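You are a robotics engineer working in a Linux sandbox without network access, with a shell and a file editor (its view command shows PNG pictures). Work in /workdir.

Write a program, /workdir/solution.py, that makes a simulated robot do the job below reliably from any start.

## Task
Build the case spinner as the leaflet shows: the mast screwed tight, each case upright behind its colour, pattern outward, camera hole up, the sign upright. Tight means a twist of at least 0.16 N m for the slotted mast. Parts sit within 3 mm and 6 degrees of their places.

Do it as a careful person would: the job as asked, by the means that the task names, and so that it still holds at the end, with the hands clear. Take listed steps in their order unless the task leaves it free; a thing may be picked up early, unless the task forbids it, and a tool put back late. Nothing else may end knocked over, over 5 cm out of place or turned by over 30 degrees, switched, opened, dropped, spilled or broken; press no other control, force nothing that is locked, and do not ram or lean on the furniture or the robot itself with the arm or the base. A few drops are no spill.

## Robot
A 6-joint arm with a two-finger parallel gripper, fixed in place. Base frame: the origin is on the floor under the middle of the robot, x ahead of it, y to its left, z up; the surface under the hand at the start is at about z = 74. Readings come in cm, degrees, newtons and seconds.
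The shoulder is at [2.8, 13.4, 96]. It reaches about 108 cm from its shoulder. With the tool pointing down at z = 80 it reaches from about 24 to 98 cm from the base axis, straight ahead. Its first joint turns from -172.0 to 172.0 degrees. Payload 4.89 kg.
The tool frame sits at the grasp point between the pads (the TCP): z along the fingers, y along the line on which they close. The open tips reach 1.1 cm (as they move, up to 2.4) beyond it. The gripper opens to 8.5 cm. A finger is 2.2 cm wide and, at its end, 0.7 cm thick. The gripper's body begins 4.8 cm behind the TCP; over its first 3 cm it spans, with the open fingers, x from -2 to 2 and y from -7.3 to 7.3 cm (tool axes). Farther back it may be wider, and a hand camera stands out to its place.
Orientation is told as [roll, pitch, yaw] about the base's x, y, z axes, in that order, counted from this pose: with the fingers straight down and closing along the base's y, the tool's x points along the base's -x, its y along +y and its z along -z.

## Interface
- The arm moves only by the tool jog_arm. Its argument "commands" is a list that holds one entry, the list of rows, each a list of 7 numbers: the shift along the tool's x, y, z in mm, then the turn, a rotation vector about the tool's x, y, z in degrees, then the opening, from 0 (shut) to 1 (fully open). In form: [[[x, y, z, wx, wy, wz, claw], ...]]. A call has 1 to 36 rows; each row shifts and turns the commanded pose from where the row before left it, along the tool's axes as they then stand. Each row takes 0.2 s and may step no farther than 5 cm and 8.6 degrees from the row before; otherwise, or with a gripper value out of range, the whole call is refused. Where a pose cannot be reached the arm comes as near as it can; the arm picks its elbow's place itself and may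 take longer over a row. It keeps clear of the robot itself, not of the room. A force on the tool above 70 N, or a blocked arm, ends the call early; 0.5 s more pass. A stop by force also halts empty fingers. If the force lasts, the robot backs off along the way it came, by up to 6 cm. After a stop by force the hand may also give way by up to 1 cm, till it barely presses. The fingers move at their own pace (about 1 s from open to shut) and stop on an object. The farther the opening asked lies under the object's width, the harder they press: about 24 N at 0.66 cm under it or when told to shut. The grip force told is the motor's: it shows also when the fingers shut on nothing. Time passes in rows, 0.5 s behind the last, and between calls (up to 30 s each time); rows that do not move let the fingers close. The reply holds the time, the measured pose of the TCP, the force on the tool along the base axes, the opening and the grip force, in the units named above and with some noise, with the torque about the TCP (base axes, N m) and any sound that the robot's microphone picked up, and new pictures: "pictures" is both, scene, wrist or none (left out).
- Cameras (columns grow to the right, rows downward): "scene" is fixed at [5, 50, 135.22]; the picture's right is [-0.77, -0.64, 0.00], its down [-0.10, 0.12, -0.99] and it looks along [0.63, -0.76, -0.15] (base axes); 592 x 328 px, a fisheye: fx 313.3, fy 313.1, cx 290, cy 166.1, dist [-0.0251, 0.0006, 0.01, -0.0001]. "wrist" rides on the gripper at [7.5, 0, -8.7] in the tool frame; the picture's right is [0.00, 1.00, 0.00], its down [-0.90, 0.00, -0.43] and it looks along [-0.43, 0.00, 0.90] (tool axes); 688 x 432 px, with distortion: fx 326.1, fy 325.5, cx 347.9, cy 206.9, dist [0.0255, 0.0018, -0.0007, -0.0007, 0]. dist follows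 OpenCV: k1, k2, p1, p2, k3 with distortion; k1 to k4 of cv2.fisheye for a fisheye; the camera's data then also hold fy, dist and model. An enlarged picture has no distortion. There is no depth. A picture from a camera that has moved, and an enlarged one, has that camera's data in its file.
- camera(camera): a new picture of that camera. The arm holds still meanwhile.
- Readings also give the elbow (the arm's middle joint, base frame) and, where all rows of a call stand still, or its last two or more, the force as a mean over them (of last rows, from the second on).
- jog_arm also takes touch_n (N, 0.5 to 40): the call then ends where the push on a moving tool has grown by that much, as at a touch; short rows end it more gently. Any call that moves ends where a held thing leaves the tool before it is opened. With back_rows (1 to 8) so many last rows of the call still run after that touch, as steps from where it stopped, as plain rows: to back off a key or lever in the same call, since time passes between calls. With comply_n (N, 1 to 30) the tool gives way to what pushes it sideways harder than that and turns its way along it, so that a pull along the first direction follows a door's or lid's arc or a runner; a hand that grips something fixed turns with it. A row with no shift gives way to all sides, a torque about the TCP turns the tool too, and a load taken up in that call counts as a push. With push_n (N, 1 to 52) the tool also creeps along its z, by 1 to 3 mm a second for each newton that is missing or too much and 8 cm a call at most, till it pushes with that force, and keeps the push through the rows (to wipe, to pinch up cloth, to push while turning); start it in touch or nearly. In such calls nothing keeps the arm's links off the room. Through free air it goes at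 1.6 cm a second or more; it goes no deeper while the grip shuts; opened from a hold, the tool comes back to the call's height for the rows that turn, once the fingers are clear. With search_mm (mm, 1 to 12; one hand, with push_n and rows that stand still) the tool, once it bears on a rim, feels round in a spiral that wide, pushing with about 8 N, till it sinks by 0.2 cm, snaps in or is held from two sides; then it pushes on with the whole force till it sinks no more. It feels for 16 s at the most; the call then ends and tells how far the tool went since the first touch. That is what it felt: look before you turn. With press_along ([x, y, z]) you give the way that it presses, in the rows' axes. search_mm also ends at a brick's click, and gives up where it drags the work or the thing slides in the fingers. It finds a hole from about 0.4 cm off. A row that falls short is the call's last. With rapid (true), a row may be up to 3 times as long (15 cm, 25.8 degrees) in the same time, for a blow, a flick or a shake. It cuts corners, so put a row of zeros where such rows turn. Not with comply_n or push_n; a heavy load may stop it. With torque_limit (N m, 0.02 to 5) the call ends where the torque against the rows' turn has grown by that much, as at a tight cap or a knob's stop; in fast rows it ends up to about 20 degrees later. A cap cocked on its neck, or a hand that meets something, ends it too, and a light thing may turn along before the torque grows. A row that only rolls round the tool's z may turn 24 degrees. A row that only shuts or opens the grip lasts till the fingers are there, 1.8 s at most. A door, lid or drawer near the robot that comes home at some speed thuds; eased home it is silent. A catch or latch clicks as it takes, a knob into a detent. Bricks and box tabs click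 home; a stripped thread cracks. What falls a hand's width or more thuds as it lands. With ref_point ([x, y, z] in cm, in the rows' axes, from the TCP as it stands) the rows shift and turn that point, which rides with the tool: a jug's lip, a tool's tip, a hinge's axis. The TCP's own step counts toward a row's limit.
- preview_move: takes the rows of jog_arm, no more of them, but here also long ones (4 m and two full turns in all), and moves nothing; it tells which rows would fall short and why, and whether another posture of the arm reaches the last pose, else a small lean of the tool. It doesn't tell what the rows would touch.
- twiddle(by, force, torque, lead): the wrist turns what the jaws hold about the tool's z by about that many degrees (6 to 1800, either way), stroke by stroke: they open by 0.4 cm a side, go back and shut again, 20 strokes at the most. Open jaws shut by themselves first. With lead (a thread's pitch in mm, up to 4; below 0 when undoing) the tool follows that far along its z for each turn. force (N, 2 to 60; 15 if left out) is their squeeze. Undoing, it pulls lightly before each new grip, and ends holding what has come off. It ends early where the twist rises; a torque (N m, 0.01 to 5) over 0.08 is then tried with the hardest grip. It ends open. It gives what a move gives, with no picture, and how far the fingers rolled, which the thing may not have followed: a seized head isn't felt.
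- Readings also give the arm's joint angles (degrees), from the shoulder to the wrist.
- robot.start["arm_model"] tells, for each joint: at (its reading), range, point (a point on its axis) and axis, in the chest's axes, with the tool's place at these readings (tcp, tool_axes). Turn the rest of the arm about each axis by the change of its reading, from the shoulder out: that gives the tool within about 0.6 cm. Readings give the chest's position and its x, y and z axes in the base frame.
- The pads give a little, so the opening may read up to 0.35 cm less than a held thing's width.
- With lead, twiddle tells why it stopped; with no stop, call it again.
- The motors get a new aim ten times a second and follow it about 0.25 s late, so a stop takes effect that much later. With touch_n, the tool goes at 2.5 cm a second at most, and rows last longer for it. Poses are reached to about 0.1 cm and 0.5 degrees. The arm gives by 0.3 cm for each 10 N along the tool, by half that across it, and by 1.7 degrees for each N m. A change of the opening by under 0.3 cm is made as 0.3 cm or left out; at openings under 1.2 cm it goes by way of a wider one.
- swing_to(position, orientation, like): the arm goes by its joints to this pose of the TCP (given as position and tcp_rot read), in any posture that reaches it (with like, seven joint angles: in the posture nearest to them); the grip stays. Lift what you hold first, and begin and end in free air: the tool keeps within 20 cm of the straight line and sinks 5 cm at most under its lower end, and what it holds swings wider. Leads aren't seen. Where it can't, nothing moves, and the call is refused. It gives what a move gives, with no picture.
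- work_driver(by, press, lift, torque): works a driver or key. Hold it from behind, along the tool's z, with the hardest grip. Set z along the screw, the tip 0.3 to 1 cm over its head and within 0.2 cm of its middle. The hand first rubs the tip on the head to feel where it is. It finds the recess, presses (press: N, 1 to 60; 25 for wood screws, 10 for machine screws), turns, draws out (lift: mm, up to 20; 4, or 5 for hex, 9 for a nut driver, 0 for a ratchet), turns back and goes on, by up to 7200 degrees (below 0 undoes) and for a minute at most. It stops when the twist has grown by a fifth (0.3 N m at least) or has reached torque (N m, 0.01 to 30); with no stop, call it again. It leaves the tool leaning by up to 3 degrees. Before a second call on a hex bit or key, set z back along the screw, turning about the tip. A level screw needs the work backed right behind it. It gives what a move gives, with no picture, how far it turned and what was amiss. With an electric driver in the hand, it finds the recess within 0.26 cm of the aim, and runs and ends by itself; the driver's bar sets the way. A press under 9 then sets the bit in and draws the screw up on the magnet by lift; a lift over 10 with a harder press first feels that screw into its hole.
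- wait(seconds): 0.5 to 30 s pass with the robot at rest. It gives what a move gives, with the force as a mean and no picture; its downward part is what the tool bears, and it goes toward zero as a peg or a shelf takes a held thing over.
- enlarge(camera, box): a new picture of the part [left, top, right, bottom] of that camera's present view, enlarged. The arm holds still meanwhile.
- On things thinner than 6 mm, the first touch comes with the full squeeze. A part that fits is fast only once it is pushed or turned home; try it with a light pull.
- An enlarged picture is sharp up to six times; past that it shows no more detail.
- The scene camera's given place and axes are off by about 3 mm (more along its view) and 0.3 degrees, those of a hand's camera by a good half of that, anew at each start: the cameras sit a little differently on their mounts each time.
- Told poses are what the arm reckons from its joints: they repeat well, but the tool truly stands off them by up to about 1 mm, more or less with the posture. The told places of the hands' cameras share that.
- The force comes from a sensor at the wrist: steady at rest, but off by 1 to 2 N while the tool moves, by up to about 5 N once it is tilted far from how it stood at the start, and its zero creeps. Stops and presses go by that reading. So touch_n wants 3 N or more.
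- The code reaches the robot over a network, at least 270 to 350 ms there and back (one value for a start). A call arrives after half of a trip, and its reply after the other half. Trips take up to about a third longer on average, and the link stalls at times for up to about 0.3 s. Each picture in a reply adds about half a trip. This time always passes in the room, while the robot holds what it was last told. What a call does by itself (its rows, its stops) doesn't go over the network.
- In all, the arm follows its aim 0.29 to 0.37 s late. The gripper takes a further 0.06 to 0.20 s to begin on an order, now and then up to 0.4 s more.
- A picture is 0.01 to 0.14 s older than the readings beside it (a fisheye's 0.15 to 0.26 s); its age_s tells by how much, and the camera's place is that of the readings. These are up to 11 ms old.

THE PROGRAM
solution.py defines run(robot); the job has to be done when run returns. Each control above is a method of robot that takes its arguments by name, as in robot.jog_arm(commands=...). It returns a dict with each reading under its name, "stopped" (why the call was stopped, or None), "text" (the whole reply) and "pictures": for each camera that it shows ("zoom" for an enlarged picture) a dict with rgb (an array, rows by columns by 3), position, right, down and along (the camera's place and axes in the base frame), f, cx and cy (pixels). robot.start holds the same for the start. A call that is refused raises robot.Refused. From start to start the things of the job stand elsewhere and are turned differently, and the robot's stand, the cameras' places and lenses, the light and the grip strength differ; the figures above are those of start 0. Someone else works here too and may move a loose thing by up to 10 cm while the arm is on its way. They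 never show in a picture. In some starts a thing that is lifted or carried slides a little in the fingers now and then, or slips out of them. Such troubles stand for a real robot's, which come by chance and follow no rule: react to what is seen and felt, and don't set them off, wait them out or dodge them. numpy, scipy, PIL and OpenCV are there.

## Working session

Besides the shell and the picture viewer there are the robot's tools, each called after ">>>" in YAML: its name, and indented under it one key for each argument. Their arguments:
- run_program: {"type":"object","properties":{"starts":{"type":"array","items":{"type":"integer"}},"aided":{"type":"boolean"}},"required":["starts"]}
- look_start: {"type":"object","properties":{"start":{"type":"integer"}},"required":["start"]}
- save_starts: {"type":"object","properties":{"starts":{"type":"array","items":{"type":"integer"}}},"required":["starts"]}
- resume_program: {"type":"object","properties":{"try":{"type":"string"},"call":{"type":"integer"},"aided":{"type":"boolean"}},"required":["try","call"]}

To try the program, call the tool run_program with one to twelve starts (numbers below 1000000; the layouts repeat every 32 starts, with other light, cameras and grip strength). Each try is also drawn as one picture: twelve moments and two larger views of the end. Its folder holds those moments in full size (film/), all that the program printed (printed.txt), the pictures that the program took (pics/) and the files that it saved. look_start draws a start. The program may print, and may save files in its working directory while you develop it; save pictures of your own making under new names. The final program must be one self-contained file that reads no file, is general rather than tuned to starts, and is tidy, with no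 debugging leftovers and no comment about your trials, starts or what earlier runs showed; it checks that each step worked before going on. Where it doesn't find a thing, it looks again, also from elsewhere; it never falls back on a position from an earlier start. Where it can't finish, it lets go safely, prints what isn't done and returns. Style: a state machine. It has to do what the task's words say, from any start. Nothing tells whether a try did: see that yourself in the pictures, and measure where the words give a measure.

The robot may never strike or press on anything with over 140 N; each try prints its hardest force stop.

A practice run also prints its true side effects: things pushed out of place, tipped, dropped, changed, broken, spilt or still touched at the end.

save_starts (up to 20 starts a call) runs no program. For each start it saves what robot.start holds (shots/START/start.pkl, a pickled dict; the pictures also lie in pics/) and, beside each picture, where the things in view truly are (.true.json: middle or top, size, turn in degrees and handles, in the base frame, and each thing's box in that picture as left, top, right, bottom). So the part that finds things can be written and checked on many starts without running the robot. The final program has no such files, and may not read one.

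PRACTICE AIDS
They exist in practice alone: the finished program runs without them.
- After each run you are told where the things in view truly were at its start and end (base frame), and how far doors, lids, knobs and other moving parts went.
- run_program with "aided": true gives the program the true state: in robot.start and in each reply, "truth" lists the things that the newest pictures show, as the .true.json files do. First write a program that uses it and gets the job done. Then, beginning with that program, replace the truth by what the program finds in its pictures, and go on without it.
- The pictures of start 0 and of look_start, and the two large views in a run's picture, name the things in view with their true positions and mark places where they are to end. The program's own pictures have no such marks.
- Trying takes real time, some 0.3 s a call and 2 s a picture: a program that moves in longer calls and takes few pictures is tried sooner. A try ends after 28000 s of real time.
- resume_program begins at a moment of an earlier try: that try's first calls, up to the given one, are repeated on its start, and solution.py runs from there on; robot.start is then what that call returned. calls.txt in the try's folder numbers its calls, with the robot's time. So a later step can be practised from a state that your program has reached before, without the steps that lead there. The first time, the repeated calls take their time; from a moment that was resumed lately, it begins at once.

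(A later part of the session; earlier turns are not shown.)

```bash
cd /workdir && cat src/40_sight.py
```

```text
# --------------------------------------------------------------------------
# Seeing
# --------------------------------------------------------------------------

# Hue range, and the chroma at which a pixel begins to count, both taken against the mat's colour.
HUES = {'blue': (80, 135, 0.2), 'green': (-168, -120, 0.17), 'orange': (-70, -42, 0.5), 'pink': (-5, 35, 0.26),
        'purple': (2, 56, 0.2), 'wood': (-58, -25, 0.22), 'yellow': (-85, -51, 0.33)}


def log_colours(rgb):
    """Red and blue against green, and the brightness, as logarithms."""
    levels = np.log(rgb + 4.0)
    return levels[..., 0] - levels[..., 1], levels[..., 2] - levels[..., 1], levels.max(-1)


def sample(image, pixels):
    pixels = pixels.astype(np.float32)
    return cv2.remap(image, pixels[..., 0], pixels[..., 1], cv2.INTER_LINEAR, borderMode=cv2.BORDER_CONSTANT)


def told_place(picture):
    axes = np.array([picture['right'], picture['down'], picture['along']]).T
    return pose(Rotation.from_matrix(axes).as_matrix(), picture['position'])


class Camera:
    """The hand camera: its told place on the tool, how far it truly sits off that, and the mat's colour in it."""

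    def __init__(self, picture, tool):
        self.mount = inverse(tool) @ told_place(picture)
        self.error = np.eye(4)
        self.tint = None

    def learn_tint(self, view):
        """Takes the commonest dull colour on the table in front of the robot for the mat's."""
        spots = np.mgrid[45:95, -30:50, TABLE_TOP:TABLE_TOP + 1].reshape(3, -1).T
        pixels = view.project(spots)
        red, blue, _ = log_colours(sample(view.rgb, pixels[None, view.shows(pixels)])[0])
        counts, reds, blues = np.histogram2d(red, blue, 30, [(-0.3, 0.1), (-0.3, 0.2)])
        i, j = np.unravel_index(cv2.blur(counts, (3, 3)).argmax(), counts.shape)
        alike = np.hypot(red - reds[i:i + 2].mean(), blue - blues[j:j + 2].mean()) < 0.04
        self.tint = np.median(red[alike]), np.median(blue[alike])

    def learn_mount(self, views):
        """Parts the told place on the tool from the steady offset between the arm's and the camera's readings."""
        terms = np.vstack([np.hstack([view.reading[:3, :3], np.eye(3)]) for view in views])
        offsets = np.hstack([(view.told - view.reading)[:3, 3] for view in views])
        turns = Rotation.from_matrix([view.reading[:3, :3].T @ view.told[:3, :3] for view in views])
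        self.mount = pose(turns.mean().as_matrix(), np.linalg.lstsq(terms, offsets, rcond=None)[0][:3])


class View:
    """One picture of the hand camera."""

    def __init__(self, picture, camera, reading, width):
        self.camera, self.reading, self.told = camera, reading, told_place(picture)
        self.rgb = cv2.GaussianBlur(picture['rgb'].astype(np.float32), (0, 0), 0.6)
        self.focal = np.array([picture['f'], picture.get('fy', picture['f'])])
        self.centre = np.array([picture['cx'], picture['cy']])
        self.bulge = picture.get('dist', np.zeros(4))[:4]
        self.maps = {}
        clear = np.zeros(self.rgb.shape[:2], np.uint8)
        clear[2:int(0.92 * len(clear)), 2:-2] = 1
        fingers = hand_balls(round(min(FULL_OPENING, width), 1))
        fingers = fingers[(fingers[:, 2] > -9) & (fingers[:, 0] < 3)]
        centres = carry(self.tool, fingers[:, :3])
        depths = carry(inverse(self.eye), centres)[:, 2]
        for pixel, depth, radius in zip(self.project(centres), depths, fingers[:, 3]):
            if depth > 2:
                cv2.circle(clear, tuple(map(int, pixel)), int(self.focal[0] * (radius + 0.27) / depth), 0, -1)
        self.clear = clear

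    @property
    def eye(self):
        return self.told @ self.camera.error

    @property
    def tool(self):
        return self.told @ inverse(self.camera.mount)

    def project(self, points):
        local = carry(inverse(self.eye), points)
        flat = np.clip(local[..., :2] / np.maximum(local[..., 2:], 1e-3), -4, 4)
        x, y = flat[..., 0], flat[..., 1]
        k1, k2, p1, p2 = self.bulge
        square = x * x + y * y
        gain = 1 + square * (k1 + k2 * square) + 2 * (p1 * y + p2 * x)
        return np.stack([x * gain + p2 * square, y * gain + p1 * square], -1) * self.focal + self.centre

    def shows(self, pixels):
        """Which pixels lie in the picture and are not covered by the fingers."""
        height, width = self.clear.shape
        return self.clear[np.clip(pixels[..., 1], 0, height - 1).astype(int),
                          np.clip(pixels[..., 0], 0, width - 1).astype(int)] > 0

    def paint(self, name):
        """How much each pixel looks like a paint, from 0 to 1."""
        if not self.maps:
            red, blue, light = log_colours(cv2.GaussianBlur(self.rgb, (0, 0), 0.6))
            red, blue = red - self.camera.tint[0], blue - self.camera.tint[1]
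            chroma = np.hypot(red, blue)
            on_mat = light[(chroma < 0.03) & (self.clear > 0)]
            light = light - (np.percentile(on_mat, 60) if len(on_mat) > 2000 else np.percentile(light, 55))
            self.maps = {'hue': np.degrees(np.arctan2(blue, red)), 'chroma': chroma, 'light': light,
                         'grey': 0.77 * red + 0.64 * blue, 'warm': 0.64 * red - 0.77 * blue}
        if name not in self.maps:
            self.maps[name] = self.likeness(name, *(self.maps[key] for key in ('hue', 'chroma', 'light', 'grey', 'warm')))
        return self.maps[name]

    @staticmethod
    def likeness(name, hue, chroma, light, grey, warm):
        if name in HUES:
            low, high, least = HUES[name]
            return ramp(hue, low - 4, low + 4) * ramp(-hue, -high - 4, -high + 4) * ramp(chroma, least, least + 0.15)
        dull = ramp(-chroma, -0.32, -0.22)
        if name == 'mat':
            return ramp(-chroma, -0.08, -0.04) * ramp(light, -1.2, -0.8)
        if name == 'white':
            return dull * ramp(light, -0.05, 0.25) * np.maximum(ramp(chroma, 0.03, 0.07), ramp(light, 0.25, 0.35))
        if name == 'paper':
            return dull * ramp(chroma, 0.05, 0.09) * ramp(light, -1.1, -0.8)
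        if name == 'metal':
            return dull * np.maximum(ramp(np.abs(light), 0.12, 0.35), ramp(chroma, 0.03, 0.07))
        neutral = ramp(grey, 0.04, 0.09) * ramp(-np.abs(warm), -0.14, -0.07) * ramp(-light, -0.2, 0.05)
        return dull * np.maximum(neutral, ramp(-light, 0.9, 1.3))


def first_hits(things, eye, rays):
    """For each ray: how far it goes, and the paint that it meets."""
    depths, paints = np.full(len(rays), np.inf), np.full(len(rays), None)

    def passing(centre, radius, directions):
        return centre @ centre - np.maximum(directions @ centre, 0) ** 2 < radius ** 2

    for thing in things:
        if not passing(thing.middle - eye, thing.kind.radius, rays).any():
            continue
        local_eye, local_rays = carry(inverse(thing.pose), eye), rays @ thing.pose[:3, :3]
        for solid in thing.kind.looks(thing.pose):
            near = np.flatnonzero(passing(solid.centre - local_eye, solid.radius, local_rays))
            if len(near):
                entries = solid.entry(local_eye, local_rays[near])
                is_first = entries < depths[near]
                depths[near[is_first]], paints[near[is_first]] = entries[is_first], solid.paint
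    return depths, paints


def outline(thing, view, others):
    """Points on the visible outlines of a thing's painted solids, with outward normals in the picture and paints."""
    eye = view.eye
    points, tangents, paints = [], [], []
    for solid in thing.kind.looks(thing.pose):
        corners = carry(thing.pose, solid.points)
        if solid.paint is None or ((corners - eye[:3, 3]) @ eye[:3, 2]).min() < 2:
            continue
        local = carry(inverse(eye), corners)
        flat = local[:, :2] / local[:, 2:] * view.focal
        loop = cv2.convexHull(flat.astype(np.float32), returnPoints=False)[:, 0]
        after = np.roll(loop, -1)
        lengths = np.linalg.norm(flat[after] - flat[loop], axis=1)
        ends = np.cumsum(lengths)
        marks = np.arange(1.0, ends[-1], max(3.0, ends[-1] / 110))
        side = np.searchsorted(ends, marks)
        steps = (corners[after] - corners[loop])[side]
        points.append(corners[after][side] - steps * ((ends[side] - marks) / lengths[side])[:, None])
        tangents.append(unit(steps))
        paints += [solid.paint] * len(marks)
    if not paints:
        return np.zeros((0, 3)), np.zeros((0, 2)), np.array([], object)
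    points, tangents, paints = np.vstack(points), np.vstack(tangents), np.array(paints, object)
    pixels = view.project(points)
    along = unit(view.project(points + 0.02 * tangents) - pixels)
    normals = np.stack([along[:, 1], -along[:, 0]], -1)
    keep = view.shows(pixels + 3 * normals) & view.shows(pixels - 3 * normals)
    points, tangents, normals, paints = points[keep], tangents[keep], normals[keep], paints[keep]
    reach = np.linalg.norm(points - eye[:3, 3], axis=1)
    rays = (points - eye[:3, 3]) / reach[:, None]
    outward = unit(np.cross(tangents, rays)) / view.focal[0]
    depths, met = first_hits([thing, *others], eye[:3, 3], unit(np.vstack([rays + k * outward for k in (-1.0, 0.3, 2.5)])))
    (inner, _, outer), (inner_paint, near_paint, outer_paint) = np.split(depths, 3), np.split(met, 3)
    keep = ((inner_paint == paints) & (inner > reach - 2 * thing.kind.radius)
            & (near_paint != paints) & (outer_paint != paints) & (outer > reach - 0.5))
    return points[keep], normals[keep], paints[keep]


def find_edges(view, pixels, normals, paints, radius):
    """Along each normal: the offset of the likeliest border of the paint, and how clear it is from 0 to 1."""
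    offsets = np.arange(-radius - 3, radius + 4)
    lines = pixels[:, None] + offsets[None, :, None] * normals[:, None]
    aside = normals[:, None, ::-1] * (1, -1)
    colours = sum(sample(view.rgb, lines + step * aside) for step in (-1, 0, 1)) / 3
    likeness = np.zeros(lines.shape[:2])
    for paint in set(paints):
        likeness[paints == paint] = sample(view.paint(paint), lines[paints == paint])
    slope = np.linalg.norm(colours[:, 4:-2] - colours[:, 2:-4], axis=-1)
    contrast = slope / (colours[:, 3:-3].mean(-1) + 25)
    inside = np.maximum(likeness[:, 1:-5], likeness[:, 2:-4])
    outside = np.minimum(likeness[:, 5:-1], likeness[:, 6:])
    border = np.where((paints == 'metal')[:, None], 0.25 + 0.5 * inside, (0.2 + 0.8 * inside) * (1 - 0.9 * outside))
    clarity = ramp(contrast, 0.03, 0.16) * border
    clarity[:, 1:-1] *= (slope[:, 1:-1] >= slope[:, :-2]) & (slope[:, 1:-1] >= slope[:, 2:])
    clarity[:, [0, -1]] = 0
    clarity *= view.shows(lines[:, 3:-3])
    appeal = clarity * np.sqrt(np.minimum(contrast, 0.6)) * np.exp(-0.7 * (offsets[3:-3] / radius) ** 2)
    rows, best = np.arange(len(pixels)), np.clip(appeal.argmax(1), 1, 2 * radius - 1)
    before, peak, after = (slope[rows, best + step] for step in (-1, 0, 1))
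    return best - radius + np.clip(0.5 * (after - before) / (2 * peak - before - after + 1e-6), -0.5, 0.5), clarity[rows, best]


class Match:
    """The outline of a thing in one view, paired with the edges found near it."""

    def __init__(self, thing, view, others, reach):
        self.thing, self.view = thing, view
        points, self.normals, paints = outline(thing, view, others)
        self.points = carry(inverse(thing.pose), points)
        self.scale = view.focal[0] / max(5.0, math.dist(thing.middle, view.eye[:3, 3]))
        self.radius = int(np.clip(reach * self.scale, 3, 30))
        self.edges, self.clarity = view.project(points), np.zeros(len(points))
        if len(points):
            offsets, self.clarity = find_edges(view, self.edges, self.normals, paints, self.radius)
            self.edges = self.edges + offsets[:, None] * self.normals

    def misses(self):
        return ((self.edges - self.view.project(carry(self.thing.pose, self.points))) * self.normals).sum(1)

    def hits(self):
        return ramp(self.clarity, 0.12, 0.35) * ramp(-np.abs(self.misses()), -1.4 - 0.05 * self.scale, -0.7)

    def equations(self, slack):
        """Weighted misses, and how they change as the thing and as the camera is shifted and turned."""
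        eye, points, misses = self.view.eye, carry(self.thing.pose, self.points), self.misses()
        local = carry(inverse(eye), points)
        pull = np.c_[self.normals, -(self.normals * local[:, :2]).sum(1) / local[:, 2]] * self.view.focal[0] / local[:, 2:]
        in_room = pull @ eye[:3, :3].T
        by_thing = np.c_[in_room, np.radians(np.cross(points - self.thing.middle, in_room))]
        by_camera = -np.c_[pull, np.radians(np.cross(local, pull))]
        weights = np.sqrt(self.clarity * min(1.0, 40 / len(points))) / (1 + (misses / max(0.8, slack * self.radius)) ** 2)
        return misses * weights, by_thing * weights[:, None], by_camera * weights[:, None]


def stiffness_of(thing, spread, frame):
    """How firmly a thing's middle is tied to its pose, if that may be off by a spread of shifts and turns in a frame."""
    frame = shift(*thing.middle) if frame is None else frame
    into_frame = np.kron(np.eye(2), frame[:3, :3].T)
    into_frame[:3, 3:] = frame[:3, :3].T @ np.radians(np.cross(np.eye(3), frame[:3, 3] - thing.middle)).T
    stiffness = into_frame.T @ np.diag(1 / np.square(spread)) @ into_frame
    if thing.kind.period == 0:
        stiffness[3:, 3:] += 1e4 * np.outer(thing.pose[:3, 2], thing.pose[:3, 2])
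    return stiffness


def adjust(things, views, others, spread, frame=None, reaches=(1.2, 0.6, 0.3, 0.15), camera=None):
    """Moves things, and a camera if one is given, until their outlines lie on the edges in the views."""
    stiffness = [stiffness_of(thing, spread, frame) for thing in things]
    if camera:
        stiffness.append(np.diag(1 / np.square([0.2, 0.2, 0.4, 0.25, 0.25, 0.25])))
    prior = block_diag(*stiffness)
    moved, matches = np.zeros(len(prior)), []
    for reach in reaches:
        matches = [Match(thing, view, [other for other in others if other is not thing], reach)
                   for thing in things for view in views]
        matches = [match for match in matches if len(match.points) >= 4]
        for slack in (1.0, 0.5, 0.25):
            normal, right = prior.copy(), -prior @ moved
            for match in matches:
                misses, by_thing, by_camera = match.equations(slack)
                terms, first = np.zeros((len(misses), len(prior))), 6 * things.index(match.thing)
                terms[:, first:first + 6] = by_thing
                if camera:
                    terms[:, -6:] = by_camera
                normal += terms.T @ terms
                right += terms.T @ misses
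            step = np.linalg.solve(normal, right)
            moved += step
            for thing, six in zip(things, step.reshape(-1, 6)):
                thing.pose = shift(*thing.middle) @ screw(six) @ shift(*-thing.middle) @ thing.pose
            if camera:
                camera.error = camera.error @ screw(step[-6:])
    return matches


class Fit:
    """A thing fitted to views, and how well they bear it out."""

    def __init__(self, thing, views, others, spread, **options):
        self.thing = Thing(thing.kind, thing.pose)
        matches = adjust([self.thing], views, [other for other in others if other is not thing], spread, **options)
        self.pose = self.thing.pose
        self.count = sum(len(match.points) for match in matches)
        self.support = sum(match.hits().sum() for match in matches) / (self.count + 8)


class Hull:
    """How well the views agree that a paint fills the space over an area of the table."""
    PITCH = 0.5

    def __init__(self, views, low, high, floor, screens):
        self.views, self.layers = views, {}
        self.open = [view.clear.astype(np.float32) for view in views]
        for (view, mask), thing in itertools.product(zip(views, self.open), screens):
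            for solid in thing.kind.solids:
                corners = carry(thing.pose, solid.points)
                if carry(inverse(view.eye), corners)[:, 2].min() > 2:
                    cv2.fillConvexPoly(mask, cv2.convexHull(view.project(corners).round().astype(np.int32)), 0)
        x, y = np.mgrid[low[0]:high[0]:self.PITCH, low[1]:high[1]:self.PITCH]
        self.ground = np.stack([x, y, floor(x, y)], -1)

    def layer(self, paint, height):
        key = paint, round(height, 1)
        if key not in self.layers:
            total, count = 0.0, 0.0
            for view, mask in zip(self.views, self.open):
                pixels = view.project(self.ground + height * UP)
                shown = sample(mask, pixels)
                total, count = total + shown * sample(view.paint(paint), pixels), count + shown
            self.layers[key] = ((total / np.maximum(count, 1)) ** 2).astype(np.float32)
        return self.layers[key]

    def scores(self, kind, placed):
        """For each spot: how well the part, placed over it like this, fills the hull and ends where that ends."""
        painted = [solid for solid in kind.looks(placed) if solid.paint]
        heights = carry(placed, np.vstack([solid.points for solid in painted]))[:, 2]
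        low, high = heights.min(), heights.max()
        levels = [high - 0.1] if high - low < 1.3 else np.linspace(low + 0.4, high - 0.4, min(5, 2 + int((high - low) / 3)))
        size = math.ceil((kind.radius + 1.5) / self.PITCH)
        x, y = np.mgrid[-size:size + 1, -size:size + 1] * self.PITCH
        total, count = 0.0, 0
        for level in levels:
            spots = carry(inverse(placed), np.stack([x, y, 0 * x + level], -1))
            paints = np.full(x.shape, None)
            for solid in painted:
                paints[(spots @ solid.planes[:, :3].T + solid.planes[:, 3]).max(-1) < 0.18] = solid.paint
            for paint in set(paints.flat) - {None}:
                inside = (paints == paint).astype(np.uint8)
                rim = cv2.dilate(inside, np.ones((7, 7), np.uint8)) - cv2.dilate(inside, np.ones((3, 3), np.uint8))
                weight = 0.3 if paint == 'metal' else 1.0
                template = weight * (inside / inside.sum() - 0.8 * rim / rim.sum())
                total = total + cv2.filter2D(self.layer(paint, level), -1, template, borderType=cv2.BORDER_CONSTANT)
                count += weight
        return total / count

    def guesses(self, kind, rest, most):
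        """The likeliest poses of a part that rests in a given way."""
        found = []
        for yaw in np.arange(0, max(kind.period, 1) if rest == 'upright' else 360, min(15.0, 90 / kind.radius)):
            scores = self.scores(kind, turn(z=yaw) @ kind.rests[rest])
            is_peak = (scores >= cv2.dilate(scores, np.ones((9, 9), np.uint8))) & (scores > 0.15)
            found += [(score, yaw, spot) for score, spot in zip(scores[is_peak], self.ground[is_peak])]
        kept = []
        for score, yaw, spot in sorted(found, key=lambda guess: -guess[0]):
            if len(kept) < most and not any(abs(wrap(yaw - y)) < 50 and math.dist(spot, s) < 3.5 for y, s in kept):
                kept.append((yaw, spot))
        return [shift(*spot) @ turn(z=yaw) @ kind.rests[rest] for yaw, spot in kept]


def slot_heading(views, top):
    """The direction of the slot across the mast's top: along it the brightness changes least."""
    along, across = np.mgrid[-1:1:41j, -0.9:0.9:73j]
    headings = np.arange(0, 180, 0.5)
    strengths = np.zeros(len(headings))
    for view in views:
        light = np.log(view.rgb.mean(-1) + 10)
        for i, angle in enumerate(headings):
            profile = sample(light, view.project(carry(top @ turn(z=angle), np.stack([along, across, 0 * along], -1)))).mean(0)
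            strengths[i] += np.square(np.diff(profile)).sum()
    best = headings[strengths.argmax()]
    offsets = wrap(2 * (headings - best)) / 2
    weights = np.maximum(strengths - 0.7 * strengths.max(), 0) * (np.abs(offsets) < 20)
    if strengths.max() < 3 * np.median(strengths):
        raise Trouble("the mast's slot cannot be made out")
    return best + weights @ offsets / weights.sum()
```

```bash
cd /workdir && cat src/50_world.py src/60_plan.py
```

```text
# --------------------------------------------------------------------------
# What is known of the table
# --------------------------------------------------------------------------

# How far a pose may be off, in shift and turn:
GUESSED = (1.5, 1.5, 0.6, 5.0, 5.0, 15.0)
LEVEL = (1.0, 1.0, 0.06, 0.15, 0.15, 10.0)      # standing flat, or seen from several sides before
SEATED = (0.3, 0.3, 0.5, 3.0, 3.0, 3.0)
BUILT_IN = (0.15, 0.15, 0.05, 0.5, 0.5, 1.5)
ON_THE_POST = (0.3, 0.3, 0.02, 0.1, 0.1, 10.0)
AT_HAND = (0.3, 0.3, 0.03, 0.2, 0.2, 1.5)       # just seen from near by
GRIPPED = (0.15, 0.06, 0.04, 0.3, 0.5, 0.3)     # along the tool's axes
SLID = (0.8, 0.06, 0.8, 0.7, 8.0, 0.5)
WELL_SEEN = 0.5


class World:
    """The things that were found, and the means to find them."""

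    def __init__(self):
        self.things = []

    def every(self, kind):
        return [thing for thing in self.things if thing.kind is kind and not thing.is_lost]

    def the(self, kind):
        if not self.every(kind):
            raise Trouble(f'the {kind.name} is not in sight')
        return self.every(kind)[0]

    def loose(self, kind):
        return [thing for thing in self.every(kind) if thing.base is None]

    def missing(self):
        return [kind for kind, count in NEEDED.items() if len(self.every(kind)) < count]

    def move(self, thing, where):
        """Gives a thing a new pose; what is built in on it goes along."""
        for rider in self.things:
            if rider.base is thing:
                self.move(rider, where @ inverse(thing.pose) @ rider.pose)
        thing.pose = where

    def floor(self, x, y, spared=None):
        """The height of what a thing would rest on."""
        height = np.full(np.shape(x), TABLE_TOP)
        for kind, top in ((MAT, MAT_THICKNESS), (FOOT, FOOT_TOP), (DISC, DISC_PLATE)):
            for thing in [thing for thing in self.every(kind) if thing is not spared]:
                local = carry(inverse(thing.pose), np.stack([x, y, 0 * x + thing.pose[2, 3]], -1))
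                local[..., 2] = kind.solids[0].centre[2]
                height = np.where(kind.solids[0].distance(local) < 0, np.maximum(height, thing.pose[2, 3] + top), height)
        return height

    def rack_for(self, thing):
        """The rack that an upright case or sign must be standing in, unless that is known already."""
        place = thing.pose[:3, 3]
        if (thing.kind.rack is None or thing.rest != 'upright' or place[2] > TABLE_TOP + 2
                or any(math.dist(rack.pose[:3, 3], place) < 4 for rack in self.every(thing.kind.rack))):
            return []
        return [Thing(thing.kind.rack, shift(*place) @ turn(z=heading(thing.pose[:3, 0])))]

    def fit(self, thing, views, spread, spared=None, **options):
        others = [other for other in self.things if not other.is_lost and other is not spared] + self.rack_for(thing)
        return Fit(thing, views, others, spread, **options)

    def follow(self, thing, views, spread, **options):
        """Brings a thing's pose up to date; tells whether the views show it near where it was."""
        fit = self.fit(thing, views, spread, **options)
        if fit.support >= WELL_SEEN:
            self.move(thing, fit.pose)
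        return fit.support >= WELL_SEEN

    def follow_spinner(self, views):
        """Brings the foot, with all that is built on it, and the disc's turn up to date; tells whether they are seen."""
        foot = self.the(FOOT)
        top = next((disc for disc in self.every(DISC) if disc.base), foot)
        fit = self.fit(top, views, ON_THE_POST, reaches=(0.8, 0.4, 0.2, 0.12))
        if fit.support >= WELL_SEEN:
            self.move(foot, shift(*(fit.pose - top.pose)[:3, 3]) @ foot.pose)
            self.move(top, top.pose @ turn(z=heading((inverse(top.pose) @ fit.pose)[:3, 0])))
        return fit.support >= WELL_SEEN

    def settle(self, thing, views, **options):
        """Fits a guess to views; one that all but rests flat on what is under it is taken to do so."""
        fit = self.fit(thing, views, GUESSED, **options)
        flat = fit.thing.levelled()
        lowest = carry(flat.pose, flat.kind.corners)[:, 2].min()
        hover = lowest - self.floor(*flat.middle[:2], thing) if thing.kind not in (MAT, FOOT) else 0.0
        if (thing.kind.rack and thing.rest == 'upright') or gap(flat.pose, fit.pose)[1] > 12 or abs(hover) > 0.7:
            return fit
        level = self.fit(Thing(thing.kind, shift(z=-hover) @ flat.pose), views, LEVEL, thing, reaches=(0.5, 0.25, 0.15))
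        return level if level.support > fit.support - (0.2 if thing.kind is MAST else 0.08) else fit

    def is_taken(self, thing):
        """Tells whether another part is known to be in this one's place."""
        body = carry(thing.pose, thing.kind.body)
        return any((other.distance(body) < 0.05).mean() > (0.12 if other.kind is thing.kind else 0.45)
                   for kind in NEEDED for other in self.every(kind) if math.dist(other.middle, thing.middle) < 20)

    def search(self, kind, views, low, high):
        """Adds the things of a kind that are missing and that the views show over an area."""
        wanted = NEEDED.get(kind, 1) - len(self.every(kind))
        screens = [thing for thing in self.things if thing.kind not in (MAT, FOOT, DISC) and not thing.is_lost]
        hull = Hull(views, low, high, self.floor, screens)
        fits = []
        for rest in kind.rests:
            guesses = hull.guesses(kind, rest, 3 + (3 if rest == 'upright' else 1) * wanted)
            fits += [self.settle(Thing(kind, guess), views, reaches=(1.5, 0.8, 0.4, 0.2)) for guess in guesses]
            if wanted == 1 and any(fit.support > 0.8 and not self.is_taken(fit.thing) for fit in fits):
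                break
        for _ in range(wanted):
            fits = [fit for fit in fits if fit.support > WELL_SEEN - 0.15 and not self.is_taken(fit.thing)]
            fits = [self.settle(fit.thing, views, reaches=(0.5, 0.2)) for fit in fits]
            best = max(fits, key=lambda fit: fit.support, default=None)
            if best is None or best.support < WELL_SEEN:
                break
            fits.remove(best)
            self.add(self.right_way_round(best.thing, views) if kind.rack is CASE_RACK else best.thing)

    def right_way_round(self, case, views):
        """Of the poses of a case that have the same outline, the one with the camera hole where it is seen."""
        def cover(thing):
            pixels = [(view, view.project(carry(thing.pose, CAMERA_HOLE))) for view in views]
            paints = [sample(view.paint(thing.kind.solids[0].paint), at[None])[0][view.shows(at)] for view, at in pixels]
            return np.hstack([1.0, *paints]).mean()

        middle = shift(*case.kind.centre)
        flips = [Thing(case.kind, case.pose @ middle @ flip @ inverse(middle))
                 for flip in (turn(), turn(z=180), turn(x=180), turn(y=180))]
        return self.settle(min((flip for flip in flips if flip.pose[2, 2] > -0.5), key=cover), views, reaches=(0.5, 0.2)).thing

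    def add(self, thing):
        lost = [other for other in self.things if other.kind is thing.kind and other.is_lost]
        if lost:
            self.things.remove(min(lost, key=lambda other: math.dist(other.middle, thing.middle)))
        self.things += [thing] + self.rack_for(thing)

    def search_table(self, kinds, views):
        """Searches the mat and the table round it."""
        middle = self.the(MAT).middle[:2]
        for kind in kinds:
            self.search(kind, views, middle - (27, 56), middle + (19.5, 56))

    def find_peg(self, views):
        """Adds the peg that the mast stands on or has fallen from."""
        for mast in self.every(MAST):
            if mast.rest == 'upright':
                self.things.append(Thing(MAST_PEG, mast.pose))
            else:
                self.search(MAST_PEG, views, mast.middle[:2] - 9, mast.middle[:2] + 9)

    def check_loose_things(self, view):
        """Marks the loose parts as lost that a view should show plainly and does not."""
        for thing in [thing for kind in NEEDED for thing in self.loose(kind)]:
            pixels = view.project(carry(thing.pose, thing.kind.corners))
            if thing.kind is not FOOT and view.shows(pixels).mean() > 0.8 and math.dist(thing.middle, view.eye[:3, 3]) < 50:
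                fit = self.fit(thing, [view], SEATED, reaches=(0.5, 0.25))
                thing.is_lost = fit.count > 30 and fit.support < 0.25


# --------------------------------------------------------------------------
# Planning
# --------------------------------------------------------------------------

X_AXIS, Y_AXIS = np.eye(3)[:2]
PAD_HALF = 1.1
APPROACH = 10.0
AMPLE = 2.6


class Grasp:
    """A way to hold a part: the tool's pose in the part's frame, and the opening on it and on the way to it."""

    def __init__(self, tip, way, closing, width, room, cost, can_build=True):
        self.tool = pose(np.array([np.cross(closing, way), closing, way]).T, tip - way * tip_reach(width))
        self.width, self.opening, self.cost, self.can_build = width, width + room, cost, can_build


def slanted(lean, down=-UP):
    """The fingers' direction, leant from one that points down at the part toward the part's x axis."""
    return down * math.cos(math.radians(lean)) + X_AXIS * math.sin(math.radians(lean))


def corner_drop(lean):
    """How far a leaning finger's corner lies under the middle of its tip."""
    return PAD_HALF * abs(math.sin(math.radians(lean)))


def round_grasps(width, height):
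    return [Grasp(height * UP, -UP, turn(z=yaw)[:3, 1], width, room, 0.0)
            for yaw in range(0, 360, 15) for room in (2.4, 1.3)]


def mast_grasps():
    grasps = round_grasps(3.2, MAST_HEIGHT - 2.4)
    for lean, height, side in itertools.product((35, 45, 55), (5, 6.5, 8, 9.5), (-1, 1)):
        tip = np.array([1.05 - corner_drop(90 - lean), 0, height])
        grasps.append(Grasp(tip, slanted(lean), side * Y_AXIS, 1.6, 2.0, 0.1 * abs(height - 8), can_build=False))
    return grasps


def holder_grasps():
    grasps = []
    for x, lean, side in itertools.product((0, -2, 2, -2.7, 2.7, -3.3, 3.3), range(-60, 61, 15), (-1, 1)):
        cost = 0.05 * abs(x) + (0.4 if x * side > 0 else 0.0)
        for room in (2.0, 1.2):
            if abs(lean) <= 30:
                tip = np.array([x, 0.795, HOLDER_FRONT + 0.35 + corner_drop(lean)])
                grasps.append(Grasp(tip, slanted(lean), side * Y_AXIS, 0.3, room, cost))
            if abs(x) < 3 or abs(lean) <= 15:
                tip = np.array([x, 0, 1.0 + corner_drop(lean)])
                grasps.append(Grasp(tip, slanted(lean), side * Y_AXIS, 1.89, room, cost + 0.3))
    lying = ((Y_AXIS, HOLDER_FRONT, (0.45, 0.0)), (-Y_AXIS, HOLDER_HEIGHT, (0.65, 0.0)))
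    for (down, width, depths), lean, x, side in itertools.product(lying, (-55, -45, -35, 35, 45, 55), (0.5, 2.0), (-1, 1)):
        for depth, room in itertools.product(depths, (2.0, 1.2)):
            tip = np.array([-math.copysign(x, lean), 0, width / 2]) + down * (depth - corner_drop(lean))
            grasps.append(Grasp(tip, slanted(lean, down), side * UP, width, room, 1.0 - depth, can_build=False))
    return grasps


def case_grasps():
    """A hollow case sits firmly only by a top corner; the camera is put outside that, to see down the edge."""
    return [Grasp(np.array([3.25 * side, 0, CASE_HEIGHT - 1.1]) + 1.3 * slanted(lean), slanted(lean), -side * Y_AXIS, 1.14, room, 0.0)
            for side in (-1, 1) for lean in range(-40, 41, 10) for room in (2.0, 1.3)]


def sign_grasps():
    return [Grasp(np.array([x, 0, SIGN_HEIGHT - 2.6 + corner_drop(lean)]), slanted(lean), side * Y_AXIS, 0.4, room, 0.15 * abs(x))
            for x in (0, -2, 2, -3.5, 3.5) for lean in range(-30, 31, 15) for side in (-1, 1) for room in (2.0, 1.2)]


GRASPS = {RING: round_grasps(4.8, 0.2), COLLAR: round_grasps(3.0, 0.2), DISC: round_grasps(3.4, 0.9),
          MAST: mast_grasps(), HOLDER: holder_grasps(), SIGN: sign_grasps(), **{case: case_grasps() for case in CASES.values()}}
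LEAFLET = Kind('leaflet', [box((0, 15), (-27, 27), (0, 34))])
SHELF = Kind('shelf', [box((0, 30), (-80, 80), (0, 30))])


class Plan:
    """How a thing is held, where it goes, and from how far above it is lowered there."""

    def __init__(self, thing, grasp, goal, rise, cost):
        self.thing, self.grasp, self.goal, self.rise, self.cost = thing, copy.copy(grasp), goal, rise, cost


class Planner:
    """Finds grasps, places to set things down, places to look from, and ways that touch nothing."""

    def __init__(self, world, kinematics):
        self.world, self.kinematics = world, kinematics
        self.random = np.random.default_rng(1)

    def obstacles(self, spared=None):
        """The things, and the room behind and above the mat that the leaflet and the shelf may take up."""
        things = [thing for thing in self.world.things if thing is not spared]
        for mat in self.world.every(MAT):
            things += [Thing(LEAFLET, shift(*mat.pose[:3, 3]) @ shift(19.3) @ turn(y=35)), Thing(SHELF, shift(*mat.pose[:3, 3]) @ shift(18, 0, 64))]
        return things

    def balls(self, tools, width, load=None):
        """The hand, the wrist's joints and the points of a load, as balls for each pose of the tool."""
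        balls = hand_balls(round(width, 1))
        if load is not None:
            balls = np.vstack([balls, np.c_[load, np.zeros(len(load))]])
        centres = balls[:, :3] @ tools[:, :3, :3].transpose(0, 2, 1) + tools[:, None, :3, 3]
        return np.concatenate([centres, self.kinematics.solve(tools)[2]], 1), np.r_[balls[:, 3], 6.0, 6.0, 6.0]

    def clearances(self, tools, width, obstacles, load=None):
        """For the table and each obstacle, and for each pose of the tool: the gap, up to an ample one."""
        centres, radii = self.balls(np.array(tools), width, load)
        gaps = np.full((1 + len(obstacles), len(tools)), AMPLE)
        gaps[0] = np.minimum(AMPLE, (centres[..., 2] - radii).min(1) - TABLE_TOP)
        by_axis = np.ascontiguousarray(centres.transpose(2, 0, 1))
        lows, highs = by_axis - radii - AMPLE, by_axis + radii + AMPLE
        low, high = lows.min((1, 2)), highs.max((1, 2))
        for row, thing in zip(gaps[1:], obstacles):
            middle, extent = thing.middle, np.abs(thing.pose[:3, :3]) @ thing.kind.half
            if (low < middle + extent).all() and (high > middle - extent).all():
                tool, ball = np.nonzero(((lows < (middle + extent)[:, None, None]) & (highs > (middle - extent)[:, None, None])).all(0))
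                if len(tool):
                    np.minimum.at(row, tool, thing.distance(centres[tool, ball]) - radii[ball])
        return gaps

    def tightness(self, grasp, where, thing, way_out):
        """A cost for how near the hand comes to things, holding a part at a pose and leaving it open; infinite for a touch."""
        tool, others = where @ grasp.tool, self.obstacles(thing)
        shut = self.clearances([shift(z=rise) @ tool for rise in (0, 2, 4.5)], grasp.width, others).min(1)
        if shut.min() < 0.08:
            return math.inf
        leaving = [shift(*way_out * distance) @ tool for distance in (0, 1.2, 2.5, 4, 6, 8, APPROACH)]
        opened = self.clearances(leaving, grasp.opening, others + [Thing(thing.kind, where)]).min(1)
        gaps = np.minimum(np.r_[shut, AMPLE], opened)
        return math.inf if gaps.min() < 0.08 else 3 * np.square(np.maximum(0.9 - gaps, 0)).sum()

    def strain(self, tools, offsets):
        """A cost for each pose that grows with lean and near the end of the reach; infinite if it or a pose off it is beyond."""
        reserve, last, _ = self.kinematics.solve(tools)
        for offset in offsets:
            beside = tools.copy()
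            beside[:, :3, 3] += offset
            reserve = np.minimum(reserve, self.kinematics.solve(beside)[0])
        lean = np.degrees(np.arccos(np.clip(-tools[:, 2, 2], -1, 1)))
        cost = 0.015 * lean + 0.25 * np.maximum(4 - reserve, 0) + 0.003 * np.abs(last)
        return np.where((reserve < 0) | (lean > 63) | (np.abs(tools[:, 2, 1]) > 0.35), math.inf, cost)

    def plans(self, thing, goals, rise, is_building=True):
        """Ways to take a thing to one of some poses, coming down from a rise above it; about the cheapest first."""
        grasps = [grasp for grasp in GRASPS[thing.kind] if grasp.can_build or not is_building]
        holds = np.array([grasp.tool for grasp in grasps])
        picks = thing.pose @ holds
        costs = self.strain(picks, [4.5 * UP, -APPROACH * picks[:, :3, 2]]) + [grasp.cost for grasp in grasps]
        costs = costs + np.array([self.strain(goal @ holds, [max(rise + 1, 6) * UP]) for goal in goals])
        at_pick, queue = {}, []
        for index in np.argsort(costs, axis=None)[:600]:
            g, h = np.unravel_index(index, costs.shape)
            while queue and queue[0].cost <= costs[g, h]:
                yield queue.pop(0)
            if costs[g, h] == math.inf:
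                return
            if h not in at_pick:
                at_pick[h] = self.tightness(grasps[h], thing.pose, thing, -picks[h, :3, 2])
            if at_pick[h] < math.inf:
                cost = costs[g, h] + at_pick[h] + self.tightness(grasps[h], goals[g], thing, UP)
                if cost < math.inf:
                    queue = sorted(queue + [Plan(thing, grasps[h], goals[g], rise, cost)], key=lambda plan: plan.cost)
        yield from queue

    def free_places(self, thing, rests):
        """Poses on the most open parts of the mat."""
        mat = self.world.the(MAT)
        spots = carry(mat.pose, np.mgrid[-10:8.1:2, -34:34.1:2, 1:2].reshape(3, -1).T * (1, 1, MAT_THICKNESS))
        room = np.min([other.distance(spots + height * UP) for other in self.obstacles(mat) for height in (0.5, 3)], axis=0)
        costs = 0.3 * np.maximum(13 - room, 0) + 0.01 * np.linalg.norm(spots - thing.middle, axis=1)
        chosen = []
        for i in np.argsort(costs):
            if len(chosen) < 5 and room[i] > thing.kind.half[0] + 1 and all(math.dist(spots[i], spots[j]) > 5 for j in chosen):
                chosen.append(i)
        return [shift(*spots[i]) @ turn(z=yaw) @ thing.kind.rests[rest] for i in chosen for rest in rests for yaw in range(0, 360, 30)]

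    def detour(self, thing, goals, rise):
        """A plan that sets a thing down where it can be taken in a better way."""
        for rests in (['upright'], [rest for rest in thing.kind.rests if rest.endswith('end')]):
            places = self.free_places(thing, rests) if thing.kind.rack is None else []
            for plan in itertools.islice(self.plans(thing, places, 2, False) if places else (), 12):
                before, thing.pose = thing.pose, plan.goal
                onward = goals if rests == ['upright'] else self.free_places(thing, ['upright'])
                can_go_on = any(self.plans(thing, onward, rise))
                thing.pose = before
                if can_go_on:
                    return plan
        return None

    def cost_at(self, thing, grasp, goal, rise):
        """The cost of putting a thing that is held to a goal."""
        return self.strain((goal @ grasp.tool)[None], [max(rise + 1, 6) * UP])[0] + self.tightness(grasp, goal, thing, UP)

    def way_back(self, thing, grasp):
        """A plan that puts a thing that is held back, or else down on a free place."""
        rise = 3.5 if thing.kind.rack else 2.0
        goals = [thing.home] + ([] if thing.kind.rack else self.free_places(thing, thing.kind.rests))
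        costs = [self.cost_at(thing, grasp, goal, rise) + (0 if goal[2, 2] > 0.9 else 5) for goal in goals]
        return Plan(thing, grasp, goals[np.argmin(costs)], rise, min(costs))

    def viewpoint(self, target, yaw, tilt, distance, camera):
        """A pose in reach and in free air from which the camera sees a point about as asked, or None."""
        options = itertools.product((0, -25, 25, -50, 50, -80, 80, 180), (1, 0.6, 1.3, 0.2), (0, 5, -4, 11))
        for swing, share, farther in sorted(options, key=lambda o: abs(o[0]) / 25 + 3 * abs(o[1] - 1) + abs(o[2]) / 6):
            tool = turn(z=yaw + swing) @ turn(y=12 - tilt * share) @ pose(POINTING_DOWN)
            sight = (turn(z=yaw + swing) @ turn(y=-tilt * share))[:3, :3] @ -UP
            tool = shift(*(target - (distance + farther) * sight - carry(tool, camera.mount[:3, 3]))) @ tool
            if self.kinematics.reserve(tool) > 1.5 and self.clearances([tool], FULL_OPENING, self.obstacles()).min() > 2.5:
                return tool
        return None

    def is_open(self, a, b, width, obstacles, load, is_level_leg):
        """Tells whether the straight way between two poses is in reach and no tighter than it has to be."""
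        tools = np.array([a] + self.kinematics.between(a, b, 2.0, 8.0))
        reserve = self.kinematics.solve(tools)[0]
        if reserve.min() < min(0.0, reserve[0] - 0.1):
            return False
        gaps = self.clearances(tools, width, obstacles, load)
        if is_level_leg:
            return bool((gaps.min(1) > np.minimum(1.5, np.maximum(0.5, np.minimum(gaps[:, 0], gaps[:, -1]) - 0.15))).all())
        return bool((gaps.min(1) > np.minimum(0.3, np.minimum(gaps[:, 0], gaps[:, -1]) - 0.1)).all())

    def route(self, start, goal, width, held=None, grasp=None):
        """Waypoints that lead up from a pose, across above the loose things, and down to another pose."""
        obstacles, load = self.obstacles(held), None if held is None else carry(inverse(grasp.tool), held.kind.body)
        depth = max(tool[2, 3] - (centres[0, :, 2] - radii).min()
                    for tool in (start, goal) for centres, radii in [self.balls(tool[None], width, load)])
        is_short = math.dist(start[:2, 3], goal[:2, 3]) < 4 and gap(start, goal)[1] < 15
        lowest = max(start[2, 3], goal[2, 3]) if is_short else TABLE_TOP + 9 + depth
        for attempt in range(200):
            rises = (3 * attempt,) * 2 if attempt < 8 else self.random.uniform(-6, 20, 2)
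            first, last = (shift(z=max(0.0, lowest + rise - tool[2, 3])) @ tool for tool, rise in zip((start, goal), rises))
            across = [first, last]
            if attempt >= 8:
                ways = self.kinematics.between(first, last, 4.0, 10.0)
                across.insert(1, shift(*self.random.normal((-6, 0, 4), (9, 9, 6))) @ ways[self.random.integers(len(ways))])
            if (all(self.is_open(a, b, width, obstacles, load, True) for a, b in zip(across, across[1:]))
                    and all(self.is_open(a, b, width, obstacles, load, False) for a, b in ((start, first), (last, goal)))):
                return across + [goal]
        raise Trouble('no free way was found')
```

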